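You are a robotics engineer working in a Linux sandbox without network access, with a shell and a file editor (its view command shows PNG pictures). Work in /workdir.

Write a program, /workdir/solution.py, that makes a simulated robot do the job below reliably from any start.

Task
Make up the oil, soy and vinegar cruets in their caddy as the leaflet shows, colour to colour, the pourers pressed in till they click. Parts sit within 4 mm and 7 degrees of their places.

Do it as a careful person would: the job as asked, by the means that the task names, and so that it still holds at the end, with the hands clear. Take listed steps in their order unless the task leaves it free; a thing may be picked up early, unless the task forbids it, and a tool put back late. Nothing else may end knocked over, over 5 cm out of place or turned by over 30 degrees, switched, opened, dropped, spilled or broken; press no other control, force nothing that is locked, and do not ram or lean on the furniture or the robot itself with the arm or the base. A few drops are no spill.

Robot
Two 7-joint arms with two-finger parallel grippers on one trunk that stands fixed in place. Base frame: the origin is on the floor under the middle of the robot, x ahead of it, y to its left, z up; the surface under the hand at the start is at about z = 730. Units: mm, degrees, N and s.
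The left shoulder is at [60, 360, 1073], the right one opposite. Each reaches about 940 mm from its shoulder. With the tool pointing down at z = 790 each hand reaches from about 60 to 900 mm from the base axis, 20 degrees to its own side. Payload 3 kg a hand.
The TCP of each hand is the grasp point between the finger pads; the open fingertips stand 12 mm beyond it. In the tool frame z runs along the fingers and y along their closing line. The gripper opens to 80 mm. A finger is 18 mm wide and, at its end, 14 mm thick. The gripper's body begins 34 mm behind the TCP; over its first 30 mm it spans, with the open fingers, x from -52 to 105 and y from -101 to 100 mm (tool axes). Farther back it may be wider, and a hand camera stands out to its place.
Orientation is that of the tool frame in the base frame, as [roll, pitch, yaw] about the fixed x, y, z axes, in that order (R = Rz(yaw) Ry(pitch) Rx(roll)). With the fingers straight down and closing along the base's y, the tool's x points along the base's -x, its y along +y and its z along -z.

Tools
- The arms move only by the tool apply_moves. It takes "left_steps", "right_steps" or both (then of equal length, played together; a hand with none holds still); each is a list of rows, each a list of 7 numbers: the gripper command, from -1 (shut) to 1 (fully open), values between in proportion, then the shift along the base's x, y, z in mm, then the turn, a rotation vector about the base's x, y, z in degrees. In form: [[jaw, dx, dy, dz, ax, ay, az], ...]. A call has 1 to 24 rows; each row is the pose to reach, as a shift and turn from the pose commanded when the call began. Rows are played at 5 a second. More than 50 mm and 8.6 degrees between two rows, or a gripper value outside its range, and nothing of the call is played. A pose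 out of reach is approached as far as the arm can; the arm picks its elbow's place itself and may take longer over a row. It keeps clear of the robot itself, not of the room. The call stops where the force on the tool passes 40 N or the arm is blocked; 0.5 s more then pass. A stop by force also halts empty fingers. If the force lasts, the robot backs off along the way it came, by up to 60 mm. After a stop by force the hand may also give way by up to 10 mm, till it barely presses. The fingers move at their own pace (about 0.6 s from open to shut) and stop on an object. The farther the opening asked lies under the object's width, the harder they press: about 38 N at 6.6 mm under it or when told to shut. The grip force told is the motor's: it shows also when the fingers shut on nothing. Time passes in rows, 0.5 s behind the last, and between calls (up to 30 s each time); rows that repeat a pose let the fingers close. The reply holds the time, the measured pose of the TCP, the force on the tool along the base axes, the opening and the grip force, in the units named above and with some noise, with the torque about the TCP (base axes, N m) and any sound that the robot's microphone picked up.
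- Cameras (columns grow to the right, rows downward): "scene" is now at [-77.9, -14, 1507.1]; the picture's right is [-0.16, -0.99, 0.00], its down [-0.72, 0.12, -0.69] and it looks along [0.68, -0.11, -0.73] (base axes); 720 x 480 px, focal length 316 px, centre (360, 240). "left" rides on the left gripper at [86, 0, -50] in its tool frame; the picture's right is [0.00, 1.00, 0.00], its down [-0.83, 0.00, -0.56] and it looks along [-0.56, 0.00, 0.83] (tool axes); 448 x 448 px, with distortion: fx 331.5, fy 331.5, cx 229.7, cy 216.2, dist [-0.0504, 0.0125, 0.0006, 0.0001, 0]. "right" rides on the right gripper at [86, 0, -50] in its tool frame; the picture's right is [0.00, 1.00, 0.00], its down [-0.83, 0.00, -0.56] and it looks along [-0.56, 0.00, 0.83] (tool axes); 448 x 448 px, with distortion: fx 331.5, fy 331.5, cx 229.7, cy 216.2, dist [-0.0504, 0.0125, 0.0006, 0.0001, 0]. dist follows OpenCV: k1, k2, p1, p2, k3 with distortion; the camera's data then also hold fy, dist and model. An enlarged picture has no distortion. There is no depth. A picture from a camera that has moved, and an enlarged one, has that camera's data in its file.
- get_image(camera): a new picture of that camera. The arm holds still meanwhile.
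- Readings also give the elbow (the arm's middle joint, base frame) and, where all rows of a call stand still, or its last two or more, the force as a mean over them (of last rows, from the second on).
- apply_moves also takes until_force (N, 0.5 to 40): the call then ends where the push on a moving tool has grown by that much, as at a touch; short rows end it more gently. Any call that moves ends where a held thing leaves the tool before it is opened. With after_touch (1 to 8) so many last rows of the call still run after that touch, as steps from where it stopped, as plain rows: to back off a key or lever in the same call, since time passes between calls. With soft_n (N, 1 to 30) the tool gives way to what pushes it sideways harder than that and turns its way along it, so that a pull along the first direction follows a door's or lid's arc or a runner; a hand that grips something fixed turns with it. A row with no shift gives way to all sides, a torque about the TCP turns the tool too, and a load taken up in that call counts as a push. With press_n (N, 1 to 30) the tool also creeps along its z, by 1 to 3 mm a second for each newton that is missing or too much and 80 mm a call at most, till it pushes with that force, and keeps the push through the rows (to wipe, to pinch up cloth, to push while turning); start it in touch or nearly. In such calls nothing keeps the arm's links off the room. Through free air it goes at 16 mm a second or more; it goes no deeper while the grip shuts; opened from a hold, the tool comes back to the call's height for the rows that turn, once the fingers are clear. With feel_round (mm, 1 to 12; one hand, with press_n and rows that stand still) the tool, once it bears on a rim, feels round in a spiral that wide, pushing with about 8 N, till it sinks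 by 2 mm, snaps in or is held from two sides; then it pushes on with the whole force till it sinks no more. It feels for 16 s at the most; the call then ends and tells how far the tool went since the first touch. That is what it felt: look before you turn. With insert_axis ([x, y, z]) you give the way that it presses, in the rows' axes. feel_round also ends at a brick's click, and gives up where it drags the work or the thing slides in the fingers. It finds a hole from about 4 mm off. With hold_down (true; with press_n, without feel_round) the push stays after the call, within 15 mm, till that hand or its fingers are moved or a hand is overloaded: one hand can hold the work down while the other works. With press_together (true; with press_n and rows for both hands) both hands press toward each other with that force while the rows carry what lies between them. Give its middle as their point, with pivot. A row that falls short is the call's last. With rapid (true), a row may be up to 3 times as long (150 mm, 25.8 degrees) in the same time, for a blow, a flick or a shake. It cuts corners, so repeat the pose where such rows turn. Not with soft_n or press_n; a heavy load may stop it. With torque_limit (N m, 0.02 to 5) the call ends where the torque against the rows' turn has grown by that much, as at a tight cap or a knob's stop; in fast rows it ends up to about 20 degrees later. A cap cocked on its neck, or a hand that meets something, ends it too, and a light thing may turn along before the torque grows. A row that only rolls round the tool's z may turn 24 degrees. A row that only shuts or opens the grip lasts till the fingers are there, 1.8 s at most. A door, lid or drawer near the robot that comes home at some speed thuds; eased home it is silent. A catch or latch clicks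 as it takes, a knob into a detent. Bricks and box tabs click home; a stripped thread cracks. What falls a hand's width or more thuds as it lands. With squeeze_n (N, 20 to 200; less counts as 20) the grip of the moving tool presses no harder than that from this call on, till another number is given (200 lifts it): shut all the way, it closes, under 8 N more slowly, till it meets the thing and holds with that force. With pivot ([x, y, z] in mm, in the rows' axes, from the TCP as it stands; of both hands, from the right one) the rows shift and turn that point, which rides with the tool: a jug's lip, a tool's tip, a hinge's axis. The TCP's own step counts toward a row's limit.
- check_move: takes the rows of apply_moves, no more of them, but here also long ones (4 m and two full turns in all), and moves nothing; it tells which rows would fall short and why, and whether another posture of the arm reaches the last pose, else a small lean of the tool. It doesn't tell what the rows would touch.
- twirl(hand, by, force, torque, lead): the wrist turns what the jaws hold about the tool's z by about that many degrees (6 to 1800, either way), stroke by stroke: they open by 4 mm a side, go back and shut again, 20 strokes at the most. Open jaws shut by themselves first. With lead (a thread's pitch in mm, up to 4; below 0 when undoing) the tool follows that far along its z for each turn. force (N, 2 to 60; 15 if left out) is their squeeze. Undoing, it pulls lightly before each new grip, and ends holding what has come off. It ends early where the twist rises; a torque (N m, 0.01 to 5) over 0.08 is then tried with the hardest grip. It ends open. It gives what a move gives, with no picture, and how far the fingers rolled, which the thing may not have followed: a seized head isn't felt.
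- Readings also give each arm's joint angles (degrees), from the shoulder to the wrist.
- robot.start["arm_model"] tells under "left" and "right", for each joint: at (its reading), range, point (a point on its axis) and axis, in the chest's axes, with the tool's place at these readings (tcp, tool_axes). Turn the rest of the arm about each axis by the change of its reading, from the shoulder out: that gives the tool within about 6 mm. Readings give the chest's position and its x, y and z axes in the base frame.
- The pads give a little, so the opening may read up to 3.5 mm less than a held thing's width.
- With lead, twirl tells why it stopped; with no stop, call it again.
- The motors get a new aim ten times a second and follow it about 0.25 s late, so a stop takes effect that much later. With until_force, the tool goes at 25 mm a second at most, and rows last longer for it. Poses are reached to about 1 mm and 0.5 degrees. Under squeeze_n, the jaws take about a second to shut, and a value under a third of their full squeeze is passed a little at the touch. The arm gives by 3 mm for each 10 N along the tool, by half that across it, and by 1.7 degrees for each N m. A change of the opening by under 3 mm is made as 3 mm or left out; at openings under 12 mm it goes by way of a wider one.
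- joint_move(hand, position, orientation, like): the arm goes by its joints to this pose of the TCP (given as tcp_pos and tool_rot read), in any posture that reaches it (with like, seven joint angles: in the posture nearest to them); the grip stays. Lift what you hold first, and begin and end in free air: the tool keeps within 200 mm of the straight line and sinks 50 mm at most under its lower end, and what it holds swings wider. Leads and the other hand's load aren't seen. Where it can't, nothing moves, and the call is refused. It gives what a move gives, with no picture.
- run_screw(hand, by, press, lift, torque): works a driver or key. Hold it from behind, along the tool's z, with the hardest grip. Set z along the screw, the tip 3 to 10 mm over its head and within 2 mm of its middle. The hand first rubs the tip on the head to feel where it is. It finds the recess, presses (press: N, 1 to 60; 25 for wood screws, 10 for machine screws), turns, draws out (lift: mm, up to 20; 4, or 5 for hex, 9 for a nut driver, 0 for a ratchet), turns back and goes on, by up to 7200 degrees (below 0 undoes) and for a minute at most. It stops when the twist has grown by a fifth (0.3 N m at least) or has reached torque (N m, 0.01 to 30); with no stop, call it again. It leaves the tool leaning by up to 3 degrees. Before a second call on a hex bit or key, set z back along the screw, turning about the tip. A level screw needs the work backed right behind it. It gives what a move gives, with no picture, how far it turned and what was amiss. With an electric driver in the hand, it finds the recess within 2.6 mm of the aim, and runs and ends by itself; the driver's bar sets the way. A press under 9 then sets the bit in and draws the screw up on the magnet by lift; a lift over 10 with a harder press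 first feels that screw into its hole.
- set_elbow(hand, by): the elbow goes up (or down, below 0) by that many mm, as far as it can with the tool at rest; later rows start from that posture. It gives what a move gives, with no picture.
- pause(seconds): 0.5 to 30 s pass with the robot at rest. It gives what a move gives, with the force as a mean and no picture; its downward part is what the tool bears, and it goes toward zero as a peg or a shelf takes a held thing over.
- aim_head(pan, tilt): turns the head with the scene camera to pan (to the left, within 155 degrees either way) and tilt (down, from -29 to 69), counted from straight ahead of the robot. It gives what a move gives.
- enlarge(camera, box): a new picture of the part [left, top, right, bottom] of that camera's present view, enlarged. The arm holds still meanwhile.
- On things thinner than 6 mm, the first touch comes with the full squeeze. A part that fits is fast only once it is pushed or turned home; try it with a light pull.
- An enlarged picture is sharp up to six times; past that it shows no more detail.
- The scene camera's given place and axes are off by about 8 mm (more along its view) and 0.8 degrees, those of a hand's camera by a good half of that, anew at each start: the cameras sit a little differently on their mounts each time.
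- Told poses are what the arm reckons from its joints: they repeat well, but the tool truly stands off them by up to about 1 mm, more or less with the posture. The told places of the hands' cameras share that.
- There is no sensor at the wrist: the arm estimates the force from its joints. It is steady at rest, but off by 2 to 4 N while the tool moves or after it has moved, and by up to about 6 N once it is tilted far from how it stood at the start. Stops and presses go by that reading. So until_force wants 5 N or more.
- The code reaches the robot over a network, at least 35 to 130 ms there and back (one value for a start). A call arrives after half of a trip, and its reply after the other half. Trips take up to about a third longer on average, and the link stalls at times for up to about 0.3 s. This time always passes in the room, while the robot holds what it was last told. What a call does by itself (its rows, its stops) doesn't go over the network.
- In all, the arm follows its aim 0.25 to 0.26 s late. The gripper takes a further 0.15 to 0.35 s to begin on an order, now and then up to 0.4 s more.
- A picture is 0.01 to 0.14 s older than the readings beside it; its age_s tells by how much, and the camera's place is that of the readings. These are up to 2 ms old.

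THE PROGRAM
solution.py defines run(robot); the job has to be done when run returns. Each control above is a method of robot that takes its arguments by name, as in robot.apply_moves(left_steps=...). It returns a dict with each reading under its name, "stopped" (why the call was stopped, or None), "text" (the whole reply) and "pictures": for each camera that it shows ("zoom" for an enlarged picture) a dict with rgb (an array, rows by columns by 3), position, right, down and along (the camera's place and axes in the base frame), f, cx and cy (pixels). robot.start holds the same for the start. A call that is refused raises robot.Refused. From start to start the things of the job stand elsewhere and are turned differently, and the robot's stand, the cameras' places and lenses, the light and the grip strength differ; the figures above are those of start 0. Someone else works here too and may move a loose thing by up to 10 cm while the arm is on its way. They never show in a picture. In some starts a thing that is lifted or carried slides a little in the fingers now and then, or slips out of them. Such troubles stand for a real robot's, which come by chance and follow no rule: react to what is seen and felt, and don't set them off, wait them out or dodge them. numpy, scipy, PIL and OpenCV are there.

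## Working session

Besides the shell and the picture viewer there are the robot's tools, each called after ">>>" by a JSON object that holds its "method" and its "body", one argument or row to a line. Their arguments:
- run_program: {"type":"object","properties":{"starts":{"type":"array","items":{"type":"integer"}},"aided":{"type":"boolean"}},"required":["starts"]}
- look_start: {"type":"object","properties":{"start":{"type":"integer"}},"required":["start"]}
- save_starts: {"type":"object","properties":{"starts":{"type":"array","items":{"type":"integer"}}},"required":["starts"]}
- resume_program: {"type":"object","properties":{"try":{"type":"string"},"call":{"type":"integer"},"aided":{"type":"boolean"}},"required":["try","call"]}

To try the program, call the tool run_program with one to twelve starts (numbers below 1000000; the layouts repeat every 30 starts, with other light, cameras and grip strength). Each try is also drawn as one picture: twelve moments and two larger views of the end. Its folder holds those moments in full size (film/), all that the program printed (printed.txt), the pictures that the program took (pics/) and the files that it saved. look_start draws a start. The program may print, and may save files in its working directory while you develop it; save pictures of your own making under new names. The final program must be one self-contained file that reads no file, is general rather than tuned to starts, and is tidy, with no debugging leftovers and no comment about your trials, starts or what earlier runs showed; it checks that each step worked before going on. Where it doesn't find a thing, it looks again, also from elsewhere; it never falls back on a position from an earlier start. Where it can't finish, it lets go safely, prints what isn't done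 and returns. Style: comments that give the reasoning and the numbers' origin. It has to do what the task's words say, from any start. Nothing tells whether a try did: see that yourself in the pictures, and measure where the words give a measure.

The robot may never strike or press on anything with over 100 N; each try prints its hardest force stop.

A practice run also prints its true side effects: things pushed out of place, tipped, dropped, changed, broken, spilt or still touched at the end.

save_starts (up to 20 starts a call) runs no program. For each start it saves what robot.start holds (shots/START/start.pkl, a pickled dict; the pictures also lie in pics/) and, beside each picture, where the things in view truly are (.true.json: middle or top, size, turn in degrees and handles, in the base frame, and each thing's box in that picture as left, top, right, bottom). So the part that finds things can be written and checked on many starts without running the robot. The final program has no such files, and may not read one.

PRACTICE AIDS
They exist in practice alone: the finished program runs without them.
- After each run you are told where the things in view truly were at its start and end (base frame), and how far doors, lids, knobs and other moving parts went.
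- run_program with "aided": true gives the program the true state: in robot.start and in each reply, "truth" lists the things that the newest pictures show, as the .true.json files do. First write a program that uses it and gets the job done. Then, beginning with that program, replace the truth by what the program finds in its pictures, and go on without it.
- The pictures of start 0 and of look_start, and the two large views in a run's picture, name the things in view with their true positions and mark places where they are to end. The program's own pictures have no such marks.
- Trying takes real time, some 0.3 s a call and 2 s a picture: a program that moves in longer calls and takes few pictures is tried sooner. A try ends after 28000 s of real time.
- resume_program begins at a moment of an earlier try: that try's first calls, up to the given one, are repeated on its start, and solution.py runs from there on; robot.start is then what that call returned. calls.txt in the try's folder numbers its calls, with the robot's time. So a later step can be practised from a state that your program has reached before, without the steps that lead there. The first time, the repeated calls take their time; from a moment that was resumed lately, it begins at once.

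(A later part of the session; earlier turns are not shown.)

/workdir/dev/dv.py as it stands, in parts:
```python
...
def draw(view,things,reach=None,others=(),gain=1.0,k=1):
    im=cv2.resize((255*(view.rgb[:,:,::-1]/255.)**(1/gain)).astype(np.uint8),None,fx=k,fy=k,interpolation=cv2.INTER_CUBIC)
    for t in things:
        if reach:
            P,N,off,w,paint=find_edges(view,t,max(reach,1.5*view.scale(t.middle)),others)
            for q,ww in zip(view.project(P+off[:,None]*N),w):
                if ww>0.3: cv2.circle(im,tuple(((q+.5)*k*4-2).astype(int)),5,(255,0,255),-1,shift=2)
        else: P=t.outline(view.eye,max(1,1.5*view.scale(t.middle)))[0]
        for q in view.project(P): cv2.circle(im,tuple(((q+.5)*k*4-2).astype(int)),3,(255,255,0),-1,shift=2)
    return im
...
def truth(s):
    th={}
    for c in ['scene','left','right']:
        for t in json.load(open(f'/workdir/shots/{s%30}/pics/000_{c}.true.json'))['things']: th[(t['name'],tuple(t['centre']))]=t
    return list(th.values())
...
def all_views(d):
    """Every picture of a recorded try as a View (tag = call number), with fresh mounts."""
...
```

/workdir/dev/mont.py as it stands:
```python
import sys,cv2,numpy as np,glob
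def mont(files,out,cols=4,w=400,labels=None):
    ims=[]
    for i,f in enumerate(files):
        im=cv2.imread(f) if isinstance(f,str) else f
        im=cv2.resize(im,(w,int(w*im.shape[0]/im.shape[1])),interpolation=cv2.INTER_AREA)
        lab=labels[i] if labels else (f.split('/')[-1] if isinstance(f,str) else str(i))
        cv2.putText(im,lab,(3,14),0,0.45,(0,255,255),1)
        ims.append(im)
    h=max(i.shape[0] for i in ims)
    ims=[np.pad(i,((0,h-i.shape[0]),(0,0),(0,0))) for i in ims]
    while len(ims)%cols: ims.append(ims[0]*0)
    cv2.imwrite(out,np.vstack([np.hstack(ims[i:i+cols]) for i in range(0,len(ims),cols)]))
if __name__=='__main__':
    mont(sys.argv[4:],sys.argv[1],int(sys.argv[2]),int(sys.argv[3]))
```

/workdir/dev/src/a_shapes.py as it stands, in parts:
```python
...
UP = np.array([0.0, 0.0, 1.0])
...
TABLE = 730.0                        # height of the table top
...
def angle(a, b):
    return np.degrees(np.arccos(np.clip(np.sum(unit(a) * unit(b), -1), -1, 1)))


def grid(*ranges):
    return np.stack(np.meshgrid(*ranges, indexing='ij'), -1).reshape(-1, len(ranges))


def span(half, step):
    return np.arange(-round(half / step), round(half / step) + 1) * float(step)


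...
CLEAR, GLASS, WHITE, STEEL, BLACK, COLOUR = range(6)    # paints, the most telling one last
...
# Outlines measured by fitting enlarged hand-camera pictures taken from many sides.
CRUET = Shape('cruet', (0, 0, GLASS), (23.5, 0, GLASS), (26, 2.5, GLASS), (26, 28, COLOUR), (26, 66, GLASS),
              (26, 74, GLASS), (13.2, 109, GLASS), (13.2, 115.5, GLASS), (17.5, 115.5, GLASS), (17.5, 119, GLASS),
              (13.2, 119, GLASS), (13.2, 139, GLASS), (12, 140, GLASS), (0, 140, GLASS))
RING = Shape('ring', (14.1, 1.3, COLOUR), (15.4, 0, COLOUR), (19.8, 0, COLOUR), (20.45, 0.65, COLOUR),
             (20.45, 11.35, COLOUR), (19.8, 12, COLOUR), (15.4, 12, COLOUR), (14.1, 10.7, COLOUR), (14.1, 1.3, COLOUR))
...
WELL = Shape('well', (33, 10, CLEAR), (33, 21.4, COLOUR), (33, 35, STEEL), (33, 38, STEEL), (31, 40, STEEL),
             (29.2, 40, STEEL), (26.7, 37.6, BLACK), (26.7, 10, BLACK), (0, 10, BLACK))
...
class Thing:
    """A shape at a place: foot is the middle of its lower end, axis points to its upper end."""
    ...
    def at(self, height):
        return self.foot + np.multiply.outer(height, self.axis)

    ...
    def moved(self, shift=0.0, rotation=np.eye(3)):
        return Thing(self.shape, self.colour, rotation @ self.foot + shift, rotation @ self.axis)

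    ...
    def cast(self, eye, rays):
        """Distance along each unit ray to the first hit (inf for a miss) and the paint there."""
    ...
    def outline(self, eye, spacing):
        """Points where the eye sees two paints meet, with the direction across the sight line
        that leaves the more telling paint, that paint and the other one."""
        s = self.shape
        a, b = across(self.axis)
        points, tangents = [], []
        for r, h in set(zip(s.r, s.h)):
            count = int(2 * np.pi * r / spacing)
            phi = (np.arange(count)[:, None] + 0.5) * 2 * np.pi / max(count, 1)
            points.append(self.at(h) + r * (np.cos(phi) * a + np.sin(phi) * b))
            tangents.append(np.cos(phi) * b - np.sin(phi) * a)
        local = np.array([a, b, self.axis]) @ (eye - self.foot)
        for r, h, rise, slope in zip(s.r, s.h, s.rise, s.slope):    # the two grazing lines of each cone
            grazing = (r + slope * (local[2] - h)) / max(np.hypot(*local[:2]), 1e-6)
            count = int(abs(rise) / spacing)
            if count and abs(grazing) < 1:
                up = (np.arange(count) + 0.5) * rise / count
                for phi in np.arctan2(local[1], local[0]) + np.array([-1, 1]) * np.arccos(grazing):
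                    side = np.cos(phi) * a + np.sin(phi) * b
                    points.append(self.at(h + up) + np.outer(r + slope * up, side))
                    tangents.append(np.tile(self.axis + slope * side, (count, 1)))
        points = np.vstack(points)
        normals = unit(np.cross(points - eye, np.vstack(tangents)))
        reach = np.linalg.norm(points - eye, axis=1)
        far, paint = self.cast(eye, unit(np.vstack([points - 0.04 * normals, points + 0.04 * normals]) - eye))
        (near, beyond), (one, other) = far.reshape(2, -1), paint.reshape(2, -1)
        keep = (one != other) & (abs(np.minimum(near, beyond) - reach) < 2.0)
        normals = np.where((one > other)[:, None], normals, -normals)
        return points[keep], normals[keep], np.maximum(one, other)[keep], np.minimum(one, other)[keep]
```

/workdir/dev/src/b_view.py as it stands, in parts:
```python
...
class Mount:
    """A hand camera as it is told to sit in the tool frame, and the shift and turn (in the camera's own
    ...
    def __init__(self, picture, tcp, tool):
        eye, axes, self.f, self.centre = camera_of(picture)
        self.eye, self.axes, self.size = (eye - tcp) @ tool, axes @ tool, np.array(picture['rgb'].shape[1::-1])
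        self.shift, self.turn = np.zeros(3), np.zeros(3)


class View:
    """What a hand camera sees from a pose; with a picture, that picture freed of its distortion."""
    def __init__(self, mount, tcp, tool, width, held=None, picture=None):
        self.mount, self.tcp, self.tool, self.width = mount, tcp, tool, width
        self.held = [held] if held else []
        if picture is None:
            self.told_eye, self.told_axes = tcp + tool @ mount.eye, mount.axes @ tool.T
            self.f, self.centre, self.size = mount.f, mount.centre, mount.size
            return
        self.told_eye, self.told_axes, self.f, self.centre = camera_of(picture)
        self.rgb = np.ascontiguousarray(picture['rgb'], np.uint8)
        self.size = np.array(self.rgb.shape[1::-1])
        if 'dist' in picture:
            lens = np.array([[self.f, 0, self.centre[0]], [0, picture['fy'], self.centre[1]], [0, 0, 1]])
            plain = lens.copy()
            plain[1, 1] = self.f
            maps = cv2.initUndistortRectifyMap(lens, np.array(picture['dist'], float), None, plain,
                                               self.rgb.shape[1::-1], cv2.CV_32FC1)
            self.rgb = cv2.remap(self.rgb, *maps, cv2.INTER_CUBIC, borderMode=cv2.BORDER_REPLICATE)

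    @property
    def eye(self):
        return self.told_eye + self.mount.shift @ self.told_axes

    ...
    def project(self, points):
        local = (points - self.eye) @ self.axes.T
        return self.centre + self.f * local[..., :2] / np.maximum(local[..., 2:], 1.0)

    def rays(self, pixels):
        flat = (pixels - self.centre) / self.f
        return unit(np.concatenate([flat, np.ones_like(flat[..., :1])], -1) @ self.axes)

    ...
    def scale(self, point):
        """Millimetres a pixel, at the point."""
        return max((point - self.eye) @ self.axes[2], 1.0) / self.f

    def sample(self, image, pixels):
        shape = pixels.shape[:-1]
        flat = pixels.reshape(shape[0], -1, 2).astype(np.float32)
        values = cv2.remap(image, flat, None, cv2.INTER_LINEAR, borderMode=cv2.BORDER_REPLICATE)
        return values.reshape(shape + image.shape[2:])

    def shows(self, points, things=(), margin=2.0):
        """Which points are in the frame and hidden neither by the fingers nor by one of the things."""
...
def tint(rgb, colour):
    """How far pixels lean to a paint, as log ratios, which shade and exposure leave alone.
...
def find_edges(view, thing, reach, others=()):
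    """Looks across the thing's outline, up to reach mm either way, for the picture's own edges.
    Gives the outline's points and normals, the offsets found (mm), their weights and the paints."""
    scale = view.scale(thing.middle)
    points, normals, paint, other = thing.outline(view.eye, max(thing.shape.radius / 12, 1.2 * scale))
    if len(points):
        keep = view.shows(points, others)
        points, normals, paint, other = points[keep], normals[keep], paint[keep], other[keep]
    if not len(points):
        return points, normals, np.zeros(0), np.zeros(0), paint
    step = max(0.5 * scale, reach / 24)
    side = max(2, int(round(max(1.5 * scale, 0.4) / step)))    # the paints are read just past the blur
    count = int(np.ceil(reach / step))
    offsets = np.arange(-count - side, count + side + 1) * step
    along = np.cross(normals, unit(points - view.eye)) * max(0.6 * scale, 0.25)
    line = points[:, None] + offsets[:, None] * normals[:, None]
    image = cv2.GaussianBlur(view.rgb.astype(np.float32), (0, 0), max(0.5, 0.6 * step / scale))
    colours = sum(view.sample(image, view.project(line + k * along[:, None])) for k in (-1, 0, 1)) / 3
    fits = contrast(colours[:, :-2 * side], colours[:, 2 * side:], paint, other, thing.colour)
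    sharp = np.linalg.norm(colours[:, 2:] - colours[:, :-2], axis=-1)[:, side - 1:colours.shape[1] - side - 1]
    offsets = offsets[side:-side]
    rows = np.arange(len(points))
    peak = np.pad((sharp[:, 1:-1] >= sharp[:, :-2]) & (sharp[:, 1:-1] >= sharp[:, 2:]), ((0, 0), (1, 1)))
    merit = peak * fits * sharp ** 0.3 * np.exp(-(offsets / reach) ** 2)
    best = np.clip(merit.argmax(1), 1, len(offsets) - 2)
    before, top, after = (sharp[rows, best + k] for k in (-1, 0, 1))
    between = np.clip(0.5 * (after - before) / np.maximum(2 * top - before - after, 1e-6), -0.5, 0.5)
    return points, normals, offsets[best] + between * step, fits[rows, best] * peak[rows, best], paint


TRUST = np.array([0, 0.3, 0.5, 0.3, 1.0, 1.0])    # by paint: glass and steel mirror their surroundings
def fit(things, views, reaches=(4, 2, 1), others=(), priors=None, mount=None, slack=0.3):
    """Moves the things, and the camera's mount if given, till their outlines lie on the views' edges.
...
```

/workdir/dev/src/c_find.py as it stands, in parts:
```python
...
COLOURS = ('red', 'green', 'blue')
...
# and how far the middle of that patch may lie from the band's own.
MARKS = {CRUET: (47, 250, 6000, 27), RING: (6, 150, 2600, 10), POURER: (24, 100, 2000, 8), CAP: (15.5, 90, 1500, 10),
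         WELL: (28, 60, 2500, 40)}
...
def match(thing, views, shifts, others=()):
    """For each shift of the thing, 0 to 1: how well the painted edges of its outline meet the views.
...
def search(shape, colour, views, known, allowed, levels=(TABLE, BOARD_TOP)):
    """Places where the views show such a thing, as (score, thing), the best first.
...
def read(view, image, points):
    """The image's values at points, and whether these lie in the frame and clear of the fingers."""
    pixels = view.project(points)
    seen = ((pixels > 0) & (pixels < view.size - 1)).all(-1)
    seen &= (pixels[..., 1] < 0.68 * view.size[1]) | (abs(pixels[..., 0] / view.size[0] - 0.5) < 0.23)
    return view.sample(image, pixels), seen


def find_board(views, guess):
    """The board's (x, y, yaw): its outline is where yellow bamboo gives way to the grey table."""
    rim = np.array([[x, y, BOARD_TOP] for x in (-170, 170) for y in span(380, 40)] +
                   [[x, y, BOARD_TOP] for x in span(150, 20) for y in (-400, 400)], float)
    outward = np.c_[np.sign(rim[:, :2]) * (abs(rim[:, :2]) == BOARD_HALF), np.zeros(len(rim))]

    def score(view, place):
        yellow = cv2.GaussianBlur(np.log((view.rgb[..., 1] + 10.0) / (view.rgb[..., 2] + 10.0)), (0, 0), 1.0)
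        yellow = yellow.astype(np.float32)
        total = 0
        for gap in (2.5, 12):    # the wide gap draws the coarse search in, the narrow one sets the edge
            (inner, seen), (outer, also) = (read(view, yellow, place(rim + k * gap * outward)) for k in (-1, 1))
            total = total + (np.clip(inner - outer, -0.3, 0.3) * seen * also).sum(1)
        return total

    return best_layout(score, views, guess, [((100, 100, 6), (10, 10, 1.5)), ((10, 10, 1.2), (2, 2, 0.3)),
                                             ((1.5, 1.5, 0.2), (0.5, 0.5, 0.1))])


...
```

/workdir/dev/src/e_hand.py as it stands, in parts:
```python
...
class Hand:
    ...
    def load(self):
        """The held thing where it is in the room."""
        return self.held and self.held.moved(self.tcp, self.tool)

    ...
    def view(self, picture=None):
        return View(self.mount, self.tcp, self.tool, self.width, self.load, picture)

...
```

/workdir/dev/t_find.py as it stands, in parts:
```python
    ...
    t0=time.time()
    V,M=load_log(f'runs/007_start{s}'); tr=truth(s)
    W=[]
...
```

>>> {"method": "run_program", "body": {
  "starts": [9,11,26,28]
}}

```text
start 9: the program ran to its end; ended at 74 s after 49 calls; force stops 0; side effects: none; picture: runs/011_start9/film.png
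truly, at the start (base frame, mm): oil cruet middle [729.0, 146.0, 812.0], turned -177.0 degrees; drip ring middle [563.0, -110.0, 748.0], turned -134.0 degrees; dust cap middle [761.0, -441.0, 757.0], turned -44.0 degrees; soy cruet middle [645.0, -21.0, 812.0], turned 114.0 degrees; drip ring middle [538.0, -658.0, 736.0], turned 90.0 degrees; dust cap middle [726.0, -519.0, 757.0], turned 142.0 degrees; vinegar cruet middle [404.0, -75.0, 756.0], turned -87.0 degrees; drip ring middle [531.0, -567.0, 748.0], turned 24.0 degrees; dust cap middle [716.0, -575.0, 757.0], turned 22.0 degrees; pourer middle [906.0, -274.0, 747.0], turned 172.0 degrees; pourer middle [658.0, -498.0, 758.0], turned 65.0 degrees; pourer middle [714.0, -700.0, 751.0], turned 133.0 degrees; bottle caddy middle [653.0, -220.0, 762.0], turned -90.0 degrees; long bamboo board middle [673.0, -220.0, 745.0], turned -90.0 degrees
truly, at the end (base frame, mm): oil cruet middle [729.0, 146.0, 812.0], turned -177.0 degrees; drip ring middle [563.0, -110.0, 748.0], turned -134.0 degrees; dust cap middle [761.0, -441.0, 757.0], turned -44.0 degrees; soy cruet middle [645.0, -21.0, 812.0], turned 114.0 degrees; drip ring middle [538.0, -658.0, 736.0], turned 90.0 degrees; dust cap middle [726.0, -519.0, 757.0], turned 142.0 degrees; vinegar cruet middle [404.0, -75.0, 756.0], turned -87.0 degrees; drip ring middle [531.0, -567.0, 748.0], turned 24.0 degrees; pourer middle [906.0, -274.0, 747.0], turned 172.0 degrees; pourer middle [658.0, -498.0, 758.0], turned 65.0 degrees; pourer middle [714.0, -700.0, 751.0], turned 133.0 degrees; bottle caddy middle [653.0, -220.0, 762.0], turned -90.0 degrees; long bamboo board middle [673.0, -220.0, 745.0], turned -90.0 degrees; cruet leaflet middle [943.0,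 -520.0, 863.0], turned -90.0 degrees
left [0.92 0.96 0.93] [-0.49 -5.09  3.46] [-0.48  0.01  0.09] [ 652.36 -132.67  742.08] [ 652.23 -220.72  742.03] [ 652.2  -308.81  741.9 ]
right [0.95 0.93 0.92] [-1.89  8.08  4.5 ] [-0.22  0.28 -0.22] [ 652.8  -132.07  742.1 ] [ 652.72 -220.28  742.  ] [ 652.69 -308.54  741.87]
cpu 4 s

start 11: the program crashed; ended at 0 s after 0 calls; force stops 0; side effects: none; picture: runs/011_start11/film.png
truly, at the start (base frame, mm): oil cruet middle [938.0, 194.0, 755.0], turned -91.0 degrees; drip ring middle [522.0, -308.0, 748.0], turned -167.0 degrees; dust cap middle [732.0, -223.0, 757.0], turned -127.0 degrees; soy cruet middle [724.0, 274.0, 812.0], turned 62.0 degrees; drip ring middle [531.0, -374.0, 748.0], turned 110.0 degrees; dust cap middle [650.0, -329.0, 757.0], turned -17.0 degrees; vinegar cruet middle [416.0, -276.0, 756.0], turned 90.0 degrees; drip ring middle [553.0, -466.0, 748.0], turned -171.0 degrees; dust cap middle [792.0, -511.0, 757.0], turned -90.0 degrees; pourer middle [744.0, -326.0, 758.0], turned -114.0 degrees; pourer middle [728.0, -395.0, 758.0], turned -124.0 degrees; pourer middle [733.0, -499.0, 758.0], turned 26.0 degrees; bottle caddy middle [653.0, -120.0, 762.0], turned -90.0 degrees; long bamboo board middle [673.0, -120.0, 745.0], turned -90.0 degrees
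truly, at the end (base frame, mm): oil cruet middle [938.0, 194.0, 755.0], turned -91.0 degrees; drip ring middle [522.0, -308.0, 748.0], turned -167.0 degrees; dust cap middle [732.0, -223.0, 757.0], turned -127.0 degrees; soy cruet middle [724.0, 274.0, 812.0], turned 62.0 degrees; drip ring middle [531.0, -374.0, 748.0], turned 110.0 degrees; dust cap middle [650.0, -329.0, 757.0], turned -17.0 degrees; vinegar cruet middle [416.0, -276.0, 756.0], turned 90.0 degrees; drip ring middle [553.0, -466.0, 748.0], turned -171.0 degrees; dust cap middle [792.0, -511.0, 757.0], turned -90.0 degrees; pourer middle [744.0, -326.0, 758.0], turned -114.0 degrees; pourer middle [728.0, -395.0, 758.0], turned -124.0 degrees; pourer middle [733.0, -499.0, 758.0], turned 26.0 degrees; bottle caddy middle [653.0, -120.0, 762.0], turned -90.0 degrees; long bamboo board middle [673.0, -120.0, 745.0], turned -90.0 degrees
cpu 0 s
Traceback (most recent call last):
  File "solution.py", line 890, in run
    try: _inner(SPY)
         ~~~~~~^^^^^
  File "solution.py", line 863, in run
    V=b.sweep()
  File "solution.py", line 838, in sweep
    self.travel(hand, hand.rest)
    ~~~~~~~~~~~^^^^^^^^^^^^^^^^^
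  File "solution.py", line 799, in travel
    self.travel(other, other.rest)
    ~~~~~~~~~~~^^^^^^^^^^^^^^^^^^^
  File "solution.py", line 799, in travel
    self.travel(other, other.rest)
    ~~~~~~~~~~~^^^^^^^^^^^^^^^^^^^
  File "solution.py", line 799, in travel
    self.travel(other, other.rest)
    ~~~~~~~~~~~^^^^^^^^^^^^^^^^^^^
  File "solution.py", line 798, in travel
    if other is not hand and np.linalg.norm(other.tcp - other.rest[:3]) > 250:
                             ~~~~~~~~~~~~~~^^^^^^^^^^^^^^^^^^^^^^^^^^^^
RecursionError: maximum recursion depth exceeded

start 26: the program ran to its end; ended at 77 s after 48 calls; force stops 0; side effects: none; picture: runs/011_start26/film.png
truly, at the start (base frame, mm): oil cruet middle [848.0, 438.0, 812.0], turned -157.0 degrees; drip ring middle [556.0, 31.0, 748.0], turned 128.0 degrees; dust cap middle [874.0, 105.0, 757.0], turned -173.0 degrees; soy cruet middle [726.0, 327.0, 812.0], turned -15.0 degrees; drip ring middle [555.0, -258.0, 748.0], turned 165.0 degrees; dust cap middle [868.0, -156.0, 757.0], turned 49.0 degrees; vinegar cruet middle [558.0, 217.0, 812.0], turned -126.0 degrees; drip ring middle [638.0, -294.0, 748.0], turned -33.0 degrees; dust cap middle [826.0, -228.0, 757.0], turned -156.0 degrees; pourer middle [804.0, 133.0, 758.0], turned 76.0 degrees; pourer middle [731.0, -301.0, 758.0], turned 164.0 degrees; pourer middle [694.0, -110.0, 758.0], turned -89.0 degrees; bottle caddy middle [703.0, 80.0, 762.0], turned -90.0 degrees; long bamboo board middle [723.0, 80.0, 745.0], turned -90.0 degrees
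truly, at the end (base frame, mm): oil cruet middle [848.0, 438.0, 812.0], turned -157.0 degrees; drip ring middle [556.0, 31.0, 748.0], turned 128.0 degrees; dust cap middle [874.0, 105.0, 757.0], turned -173.0 degrees; soy cruet middle [726.0, 327.0, 812.0], turned -15.0 degrees; drip ring middle [555.0, -258.0, 748.0], turned 165.0 degrees; dust cap middle [868.0, -156.0, 757.0], turned 49.0 degrees; vinegar cruet middle [558.0, 217.0, 812.0], turned -126.0 degrees; drip ring middle [638.0, -294.0, 748.0], turned -33.0 degrees; dust cap middle [826.0, -228.0, 757.0], turned -156.0 degrees; pourer middle [804.0, 133.0, 758.0], turned 76.0 degrees; pourer middle [731.0, -301.0, 758.0], turned 164.0 degrees; pourer middle [694.0, -110.0, 758.0], turned -89.0 degrees; bottle caddy middle [703.0, 80.0, 762.0], turned -90.0 degrees; long bamboo board middle [723.0, 80.0, 745.0], turned -90.0 degrees; cruet leaflet middle [993.0, -220.0, 863.0], turned -90.0 degrees
left [0.91 0.86 0.86] [ 2.88 -4.57 -6.91] [ 0.02  0.56 -0.18] [704.11 169.44 741.89] [704.12  81.28 742.03] [704.23  -6.99 742.13]
right [0.94 0.9  0.94] [-2.33  2.01  4.52] [ 0.28 -0.18  0.09] [702.68 170.08 742.  ] [702.81  81.93 741.99] [702.97  -6.27 742.  ]
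cpu 4 s

start 28: the program crashed; ended at 0 s after 0 calls; force stops 0; side effects: none; picture: runs/011_start28/film.png
truly, at the start (base frame, mm): oil cruet middle [684.0, 286.0, 755.0], turned 178.0 degrees; drip ring middle [621.0, -419.0, 748.0], turned -91.0 degrees; dust cap middle [770.0, -243.0, 757.0], turned -41.0 degrees; soy cruet middle [668.0, 86.0, 812.0], turned 160.0 degrees; drip ring middle [541.0, -501.0, 748.0], turned 153.0 degrees; dust cap middle [697.0, -637.0, 738.0], turned 180.0 degrees; vinegar cruet middle [547.0, -184.0, 812.0], turned -47.0 degrees; drip ring middle [528.0, -601.0, 748.0], turned 41.0 degrees; dust cap middle [816.0, -608.0, 757.0], turned -23.0 degrees; pourer middle [838.0, -238.0, 759.0], turned -53.0 degrees; pourer middle [788.0, -555.0, 759.0], turned -104.0 degrees; pourer middle [730.0, -548.0, 759.0], turned 49.0 degrees; bottle caddy middle [653.0, -220.0, 762.0], turned -90.0 degrees; long bamboo board middle [673.0, -220.0, 745.0], turned -90.0 degrees
truly, at the end (base frame, mm): oil cruet middle [684.0, 286.0, 755.0], turned 178.0 degrees; drip ring middle [621.0, -419.0, 748.0], turned -91.0 degrees; dust cap middle [770.0, -243.0, 757.0], turned -41.0 degrees; soy cruet middle [668.0, 86.0, 812.0], turned 160.0 degrees; drip ring middle [541.0, -501.0, 748.0], turned 153.0 degrees; dust cap middle [697.0, -637.0, 738.0], turned 180.0 degrees; vinegar cruet middle [547.0, -184.0, 812.0], turned -47.0 degrees; drip ring middle [528.0, -601.0, 748.0], turned 41.0 degrees; dust cap middle [816.0, -608.0, 757.0], turned -23.0 degrees; pourer middle [838.0, -238.0, 759.0], turned -53.0 degrees; pourer middle [788.0, -555.0, 759.0], turned -104.0 degrees; pourer middle [730.0, -548.0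, 759.0], turned 49.0 degrees; bottle caddy middle [653.0, -220.0, 762.0], turned -90.0 degrees; long bamboo board middle [673.0, -220.0, 745.0], turned -90.0 degrees
cpu 0 s
Traceback (most recent call last):
  File "solution.py", line 890, in run
    try: _inner(SPY)
         ~~~~~~^^^^^
  File "solution.py", line 863, in run
    V=b.sweep()
  File "solution.py", line 838, in sweep
    self.travel(hand, hand.rest)
    ~~~~~~~~~~~^^^^^^^^^^^^^^^^^
  File "solution.py", line 799, in travel
    self.travel(other, other.rest)
    ~~~~~~~~~~~^^^^^^^^^^^^^^^^^^^
  File "solution.py", line 799, in travel
    self.travel(other, other.rest)
    ~~~~~~~~~~~^^^^^^^^^^^^^^^^^^^
  File "solution.py", line 799, in travel
    self.travel(other, other.rest)
    ~~~~~~~~~~~^^^^^^^^^^^^^^^^^^^
  File "solution.py", line 798, in travel
    if other is not hand and np.linalg.norm(other.tcp - other.rest[:3]) > 250:
                             ~~~~~~~~~~~~~~^^^^^^^^^^^^^^^^^^^^^^^^^^^^
RecursionError: maximum recursion depth exceeded
```

```bash
cd /workdir && python3 - <<'EOF'
p='/workdir/dev/src/f_bench.py'; s=open(p).read()
s=s.replace("if other is not hand and np.linalg.norm(other.tcp - other.rest[:3]) > 250:","if other is not hand and goal is not hand.rest and np.linalg.norm(other.tcp - other.rest[:3]) > 100:")
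open(p,'w').write(s)
EOF
cat >> dev/dv.py <<'EOF'
def calibrated(d,s):
    """Sweep views of a recorded try with mounts calibrated; wells."""
    if os.path.exists(d+'/spy.pkl'): V,M=all_views(d); S=V[:12]; C=[v for v in V[12:26] if v.zoom]
    else:
        log=pickle.load(open(d+'/log.pkl','rb')); files=sorted(f for f in glob.glob(d+'/pics/*.png') if not os.path.basename(f).startswith('000')); M={}; S=[]
        for e,f in zip(log,files):
            h=e['cam']; p=dict(e['pic'],rgb=cv2.imread(f)[:,:,::-1]); o=e['o']; tcp=np.array(o[h+'_tcp_pos']); R=Rotation.from_euler('xyz',o[h+'_tool_rot'],degrees=True).as_matrix()
            M.setdefault(h,Mount(p,tcp,R)); S.append(View(M[h],tcp,R,80,None,p)); S[-1].hand=h
        C=S
    cy={0:-120,1:-70,2:-120,3:-120,4:80,5:30,6:-70,7:-120,8:30,9:-220,10:-70,11:-120,12:30,26:80,28:-220}[s%30]; cx=703 if s%30 in(4,6,8,26) else 653
    W=[Thing(WELL,c,[cx,cy+d_,742]) for c,d_ in zip(COLOURS,(88,0,-88))]
    for h in M:
        for r in ((12,8,4),(2,1)):
            fit(W,[v for v in C if v.hand==h],r,priors=[[(e,l,t@e,.2) for e in np.eye(3) for l,t in((0,w0),(100,w0+100*UP))] for w0 in [np.array([cx,cy+d_,742.]) for d_ in(88,0,-88)]],mount=M[h])
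    return S,W
EOF
cat > /tmp/t.py <<'EOF'
exec(open('/workdir/dev/dv.py').read())
ims=[]
for s,d,things in ((26,'runs/011_start26',[Thing(CRUET,'green',[726,327,742]),Thing(CRUET,'blue',[558,217,742])]),):
    S,W=calibrated(d,s)
    for t in things:
        for v in S:
            px=v.project(t.at(47))
            if (px>20).all() and (px<428).all():
                r=int(60/v.scale(t.at(47))); M=np.array([[1,0,r-px[0]],[0,1,r-px[1]]])*110/r
                im=cv2.warpAffine(v.rgb[:,:,::-1].copy(),M,(220,220),flags=cv2.INTER_CUBIC)
                tn=cv2.warpAffine(np.clip(tint(v.rgb.astype(float),t.colour)*255,0,255).astype(np.uint8),M,(220,220))
                P,N,pa,ot=t.outline(v.eye,3)
                for q in v.project(P[pa==COLOUR]): cv2.circle(im,tuple((M@np.r_[q,1]).astype(int)),1,(255,255,0),-1)
                ims.append(np.vstack([im,cv2.cvtColor(tn,cv2.COLOR_GRAY2BGR)])); print(t,match(t,[v],np.zeros((1,3))))
mont(ims[:12],'/tmp/m.png',6,200)
EOF
python3 /tmp/t.py
```

```text
green cruet [0.22]
green cruet [0.16]
green cruet [0.21]
green cruet [0.27]
green cruet [0.15]
blue cruet [0.25]
blue cruet [0.19]
blue cruet [0.11]
blue cruet [0.28]
```

View /tmp/m.png

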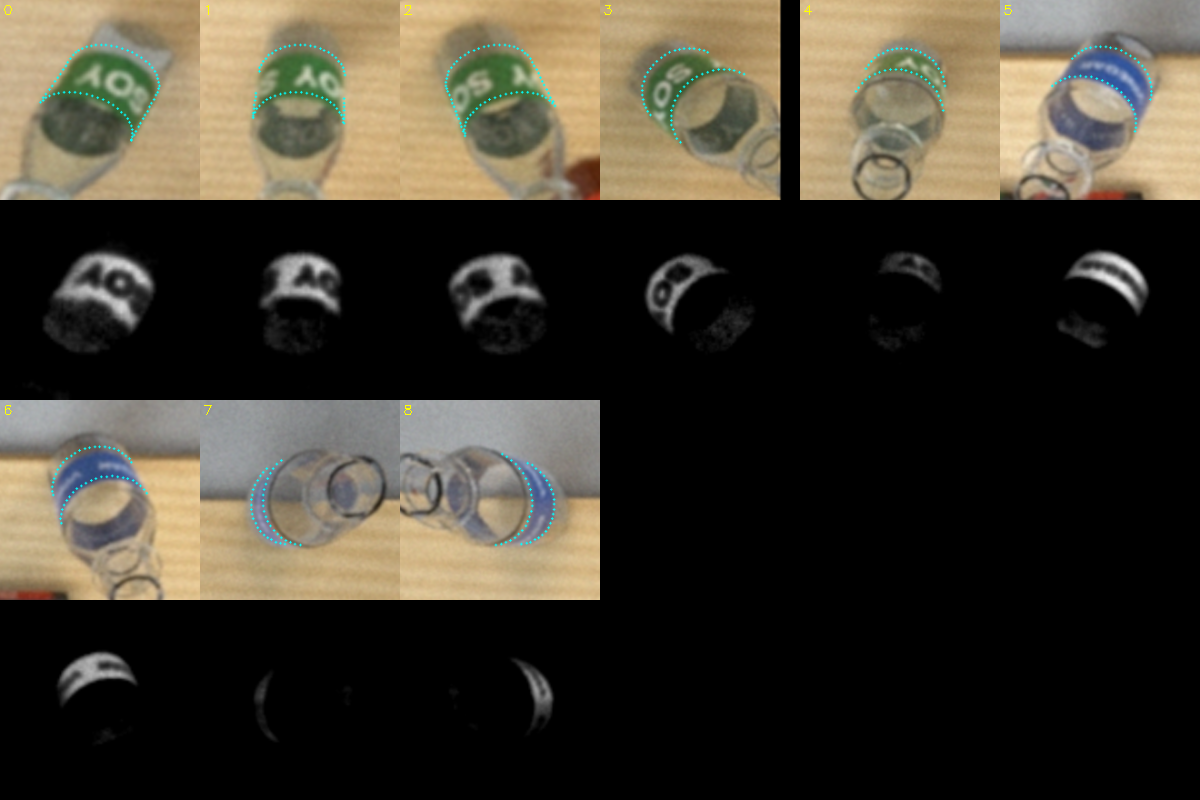

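```bash
cd /workdir && cat > /tmp/t.py <<'EOF'
exec(open('/workdir/dev/dv.py').read())
def load_old(d):
    log=pickle.load(open(d+'/log.pkl','rb')); files=sorted(f for f in glob.glob(d+'/pics/*.png') if not os.path.basename(f).startswith('000')); S=[]
    for e,f in zip(log,files):
        h=e['cam']; p=dict(e['pic'],rgb=cv2.imread(f)[:,:,::-1]); o=e['o']; tcp=np.array(o[h+'_tcp_pos']); R=Rotation.from_euler('xyz',o[h+'_tool_rot'],degrees=True).as_matrix()
        S.append(View(Mount(p,tcp,R),tcp,R,80,None,p)); S[-1].tag=e['tag']
    return {v.tag:v for v in S}
V=load_old('runs/005_start0')
TRUST[:]=[0,1,0,0,0,0]
ims=[]
for tag,c,xy in (('oil','red',(680,246)),('soy','green',(708,112))):
    t=Thing(CRUET,c,[*xy,742]); v=V[tag]
    print(fit([t],[v],(8,4,2,1,0.7),slack=0.01),t.foot,t.axis)
    P,N,off,w,paint=find_edges(v,t,4)
    h=(P-t.foot)@t.axis; rad=np.linalg.norm(P-t.at(h),axis=1)
    for hh in sorted(set(CRUET.h)):
        m=(abs(h-hh)<0.01)&(w>0.3)&(abs(N@t.axis)>0.7)
        if m.sum()>2: print(' h',hh,m.sum(),np.median(off[m]/(N[m]@t.axis)).round(2))
    for lo,hi in((3,28),(28,66),(66,74),(75,85),(85,97),(97,108),(109,115),(120,139)):
        m=(h>lo)&(h<hi)&(w>0.3)
        if m.sum()>2: print(' side',lo,hi,m.sum(),np.median(off[m]).round(2))
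    ims.append(draw(v,[t],k=2)[:,200:700])
    t2=t.moved(); fit([t2],[V[tag+'neck']],(2,1,.5),slack=0.01); ims.append(draw(V[tag+'neck'],[t],k=2))
cv2.imwrite('/tmp/m.png',cv2.resize(np.hstack(ims[:3]),None,fx=.75,fy=.75,interpolation=cv2.INTER_AREA))
for s in range(12):
    S,W=calibrated(f'runs/007_start{s}',s); out=[]
    pts=W[1].foot*[1,1,0]+grid([-250,-220],span(400,40),[730]); pb=W[1].foot*[1,1,0]+grid([-100,120],span(380,20),[742])
    for h in('left','right'):
        for p in (pts,pb):
            c=np.vstack([read(v,v.rgb,p[None])[0][read(v,v.rgb,p[None])[1]] for v in S if v.hand==h]); out.append(np.median(c,0).astype(int))
    print(s,*out)
EOF
python3 /tmp/t.py
```

```text
[np.float64(0.83826370432878)] [682.04 246.73 741.86] [-0.    0.01  1.  ]
 h 0.0 20 0.02
 h 28.0 25 2.88
 h 66.0 28 1.18
 h 115.5 10 0.09
 h 119.0 10 -1.04
 h 140.0 3 -0.16
 side 3 28 38 -1.16
 side 28 66 52 -0.54
 side 66 74 37 1.04
 side 75 85 10 0.28
 side 85 97 12 0.07
 side 97 108 10 -0.39
 side 109 115 6 0.06
 side 120 139 18 0.03
[np.float64(0.4751949528676219)] [708.84 112.78 742.73] [0.02 0.03 1.  ]
 h 0.0 22 0.01
 h 28.0 26 2.56
 h 66.0 30 0.5
 h 115.5 6 2.82
 h 119.0 7 -0.03
 h 140.0 14 -0.02
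 side 3 28 22 0.04
 side 28 66 67 -1.85
 side 66 74 30 0.36
 side 75 85 7 -0.93
 side 85 97 11 -0.83
 side 97 108 9 -0.97
 side 109 115 3 -0.46
 side 120 139 9 -0.1
0 [113 103  90] [137 104  62] [129 118 102] [149 112  67]
1 [186 187 190] [189 159 112] [169 174 177] [165 142 104]
2 [145 140 130] [164 130  86] [134 131 124] [146 119  79]
3 [133 126 120] [161 128  85] [132 143 149] [162 148 109]
4 [170 163 146] [183 151  99] [181 169 151] [197 156 105]
5 [158 172 174] [183 166 127] [192 193 191] [209 178 129]
6 [178 162 146] [192 147  98] [196 178 166] [194 148 100]
7 [165 157 140] [172 127  78] [170 168 159] [142 115  76]
8 [153 152 145] [169 145 101] [177 175 167] [195 169 115]
9 [139 134 127] [151 109  70] [139 138 132] [157 128  83]
10 [130 123 109] [148 117  75] [136 129 117] [161 127  81]
11 [153 152 145] [161 133  89] [144 139 127] [138 109  68]
```

View /tmp/m.png

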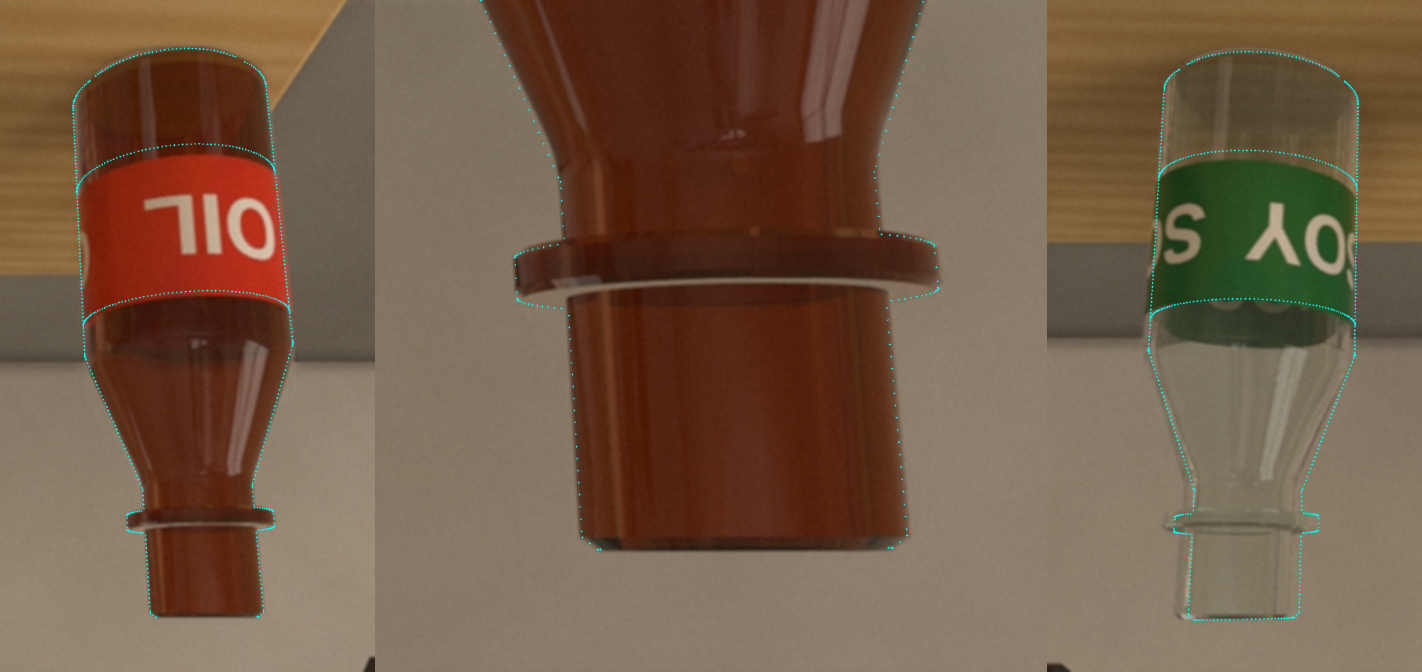

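```bash
cd /workdir && python3 - <<'EOF'
p='/workdir/dev/src/a_shapes.py'; s=open(p).read()
s=s.replace("(26, 28, COLOUR), (26, 66, GLASS),","(26, 31.2, COLOUR), (26, 67.5, GLASS),").replace("(17.5, 119, GLASS)","(17.5, 118.6, GLASS)").replace("(13.2, 119, GLASS)","(13.2, 118.6, GLASS)")
s=s.replace("""        keep = (one != other) & (abs(np.minimum(near, beyond) - reach) < 2.0)""","""        keep = (one != other) & (np.minimum(near, beyond) > reach - 3.0)""")
open(p,'w').write(s)
p='/workdir/dev/src/b_view.py'; s=open(p).read()
s=s.replace("""        self.shift, self.turn = np.zeros(3), np.zeros(3)
""","""        self.shift, self.turn = np.zeros(3), np.zeros(3)
        self.gain = np.ones(3, np.float32)    # undoes the cast of the lamps and of the sensor
""")
s=s.replace("""        self.rgb = np.ascontiguousarray(picture['rgb'], np.uint8)
        self.size = np.array(self.rgb.shape[1::-1])""","""        self.raw = np.ascontiguousarray(picture['rgb'], np.uint8)
        self.size = np.array(self.raw.shape[1::-1])""")
s=s.replace("""self.rgb.shape[1::-1], cv2.CV_32FC1)
            self.rgb = cv2.remap(self.rgb, *maps, cv2.INTER_CUBIC, borderMode=cv2.BORDER_REPLICATE)
""","""self.raw.shape[1::-1], cv2.CV_32FC1)
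            self.raw = cv2.remap(self.raw, *maps, cv2.INTER_CUBIC, borderMode=cv2.BORDER_REPLICATE)

    @property
    def rgb(self):
        return self.raw * self.mount.gain
""")
s=s.replace("view.rgb.astype(np.float32)","view.rgb")
open(p,'w').write(s)
p='/workdir/dev/src/c_find.py'; s=open(p).read()
s=s.replace("view.rgb.astype(np.float32)","view.rgb").replace("CRUET: (47,","CRUET: (49.3,")
s=s.replace("def find_board(","""def balance(mount, views):
    \"\"\"Sets the camera's gains so that the bare table before the board, which is grey, looks it.\"\"\"
    strip = grid(np.arange(390, 471, 20), span(300, 20), [TABLE])[None]
    samples = [read(view, view.raw, strip) for view in views if view.mount is mount]
    grey = np.median(np.vstack([values[seen] for values, seen in samples]), axis=0)
    mount.gain = np.float32(grey.mean() / grey)


def find_board(""")
open(p,'w').write(s)
p='/workdir/dev/dv.py'; s=open(p).read()
s=s.replace("    for h in M:\n        for r in ((12","    for h in M:\n        balance(M[h],S)\n        for r in ((12")
s=s.replace("(view.rgb[:,:,::-1]/255.)","np.clip(view.rgb[:,:,::-1]/255.,0,1)")
open(p,'w').write(s)
EOF
cat > /tmp/t.py <<'EOF'
exec(open('/workdir/dev/dv.py').read())
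import collections
D=collections.defaultdict(list)
def lr(c): l=np.log(c+10.); return np.c_[l[:,0]-l[:,1],l[:,1]-l[:,2],l.max(1)]
for s,d in [(s,f'runs/007_start{s}') for s in range(12)]+[(26,'runs/011_start26')]:
    S,W=calibrated(d,s)
    T=list(W)
    for t in truth(s):
        if t['name'].endswith(' cruet') and t['tilt']<5: T.append(Thing(CRUET,{'o':'red','s':'green','v':'blue'}[t['name'][0]],np.array(t['centre'])-70*UP))
    for c in COLOURS:
        r=search(RING,c,S,T,lambda p:330<p[0]<680); T.append(r[0][1]); fit([T[-1]],S,(3,2))
    for v in S:
        for t in T:
            c=v.project(t.middle)
            if not((c>0)&(c<448)).all(): continue
            px=c+grid(span(60,2),span(60,2)); R=v.rays(px); far,paint=t.cast(v.eye,R); hit=np.isfinite(far)
            ok=np.ones(len(px),bool)
            for dd in((2.5,0),(-2.5,0),(0,2.5),(0,-2.5)): ok&=t.cast(v.eye,v.rays(px+dd))[1]==paint
            P=v.eye+R*np.where(hit,far,1)[:,None]; ok&=hit&v.shows(P,[o for o in T if o is not t])
            col=v.sample(v.rgb,px[None])[0]
            ang=angle(t.middle-v.eye,-UP)
            for pa,nm in((COLOUR,'col'),(GLASS,'glass')):
                m=ok&(paint==pa)
                if m.sum()>5: D[(t.shape.name,t.colour,nm,int(ang>30) if t.shape is CRUET else 0)].append(lr(col[m]))
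        for nm,p in(('bamboo',W[1].foot+grid([-100,120],span(380,10),[0])),('table',W[1].foot+grid([-250,-220],span(400,20),[-12]))):
            c,seen=read(v,v.rgb,p[None])
            if seen.sum(): D[(nm,)].append(lr(c[seen]))
for k in sorted(D):
    a=np.vstack(D[k]); print(k,len(a),'r-g',np.percentile(a[:,0],[5,25,50,75,95]),'g-b',np.percentile(a[:,1],[5,25,50,75,95]))
EOF
python3 /tmp/t.py
```

```text
('bamboo',) 9530 r-g [0.1  0.14 0.16 0.18 0.23] g-b [0.2  0.28 0.31 0.34 0.39]
('cruet', 'blue', 'col', 0) 446 r-g [-0.25 -0.16 -0.08  0.    0.05] g-b [-0.46 -0.37 -0.27 -0.17 -0.08]
('cruet', 'blue', 'col', 1) 3156 r-g [-0.43 -0.28 -0.18 -0.1  -0.02] g-b [-0.56 -0.47 -0.39 -0.28 -0.17]
('cruet', 'blue', 'glass', 0) 10474 r-g [0.01 0.05 0.09 0.12 0.15] g-b [-0.02  0.04  0.11  0.19  0.26]
('cruet', 'blue', 'glass', 1) 13674 r-g [-0.02  0.04  0.1   0.13  0.16] g-b [-0.17 -0.    0.13  0.21  0.27]
('cruet', 'green', 'col', 0) 631 r-g [-0.37 -0.18 -0.1  -0.04  0.02] g-b [0.14 0.23 0.31 0.45 0.54]
('cruet', 'green', 'col', 1) 4901 r-g [-0.61 -0.44 -0.28 -0.13 -0.04] g-b [0.14 0.24 0.45 0.57 0.62]
('cruet', 'green', 'glass', 0) 7484 r-g [-0.03  0.03  0.07  0.09  0.13] g-b [0.06 0.12 0.17 0.21 0.27]
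('cruet', 'green', 'glass', 1) 16882 r-g [-0.07 -0.02  0.03  0.08  0.13] g-b [0.06 0.11 0.16 0.21 0.27]
('cruet', 'red', 'col', 0) 429 r-g [0.31 0.49 0.71 0.83 0.95] g-b [0.1  0.2  0.32 0.42 0.48]
('cruet', 'red', 'col', 1) 4422 r-g [0.32 0.55 0.96 1.08 1.15] g-b [0.07 0.17 0.34 0.47 0.57]
('cruet', 'red', 'glass', 0) 4878 r-g [0.2  0.32 0.42 0.5  0.62] g-b [0.09 0.19 0.29 0.38 0.52]
('cruet', 'red', 'glass', 1) 16143 r-g [0.29 0.41 0.48 0.54 0.64] g-b [0.13 0.23 0.3  0.38 0.55]
('ring', 'blue', 'col', 0) 4177 r-g [-0.49 -0.43 -0.39 -0.34 -0.26] g-b [-0.6  -0.56 -0.54 -0.51 -0.45]
('ring', 'green', 'col', 0) 3925 r-g [-0.71 -0.64 -0.59 -0.54 -0.44] g-b [0.33 0.4  0.44 0.48 0.6 ]
('ring', 'red', 'col', 0) 4484 r-g [0.8  0.94 0.99 1.05 1.21] g-b [0.13 0.19 0.23 0.29 0.46]
('table',) 2911 r-g [-0.02 -0.01 -0.    0.01  0.02] g-b [-0.02 -0.01 -0.    0.01  0.02]
('well', 'blue', 'col', 0) 497 r-g [-0.53 -0.45 -0.4  -0.36 -0.28] g-b [-0.6  -0.55 -0.51 -0.47 -0.43]
('well', 'green', 'col', 0) 768 r-g [-0.78 -0.71 -0.65 -0.6  -0.5 ] g-b [0.37 0.46 0.5  0.55 0.6 ]
('well', 'red', 'col', 0) 485 r-g [0.98 1.08 1.12 1.16 1.2 ] g-b [0.2  0.28 0.35 0.39 0.48]
```

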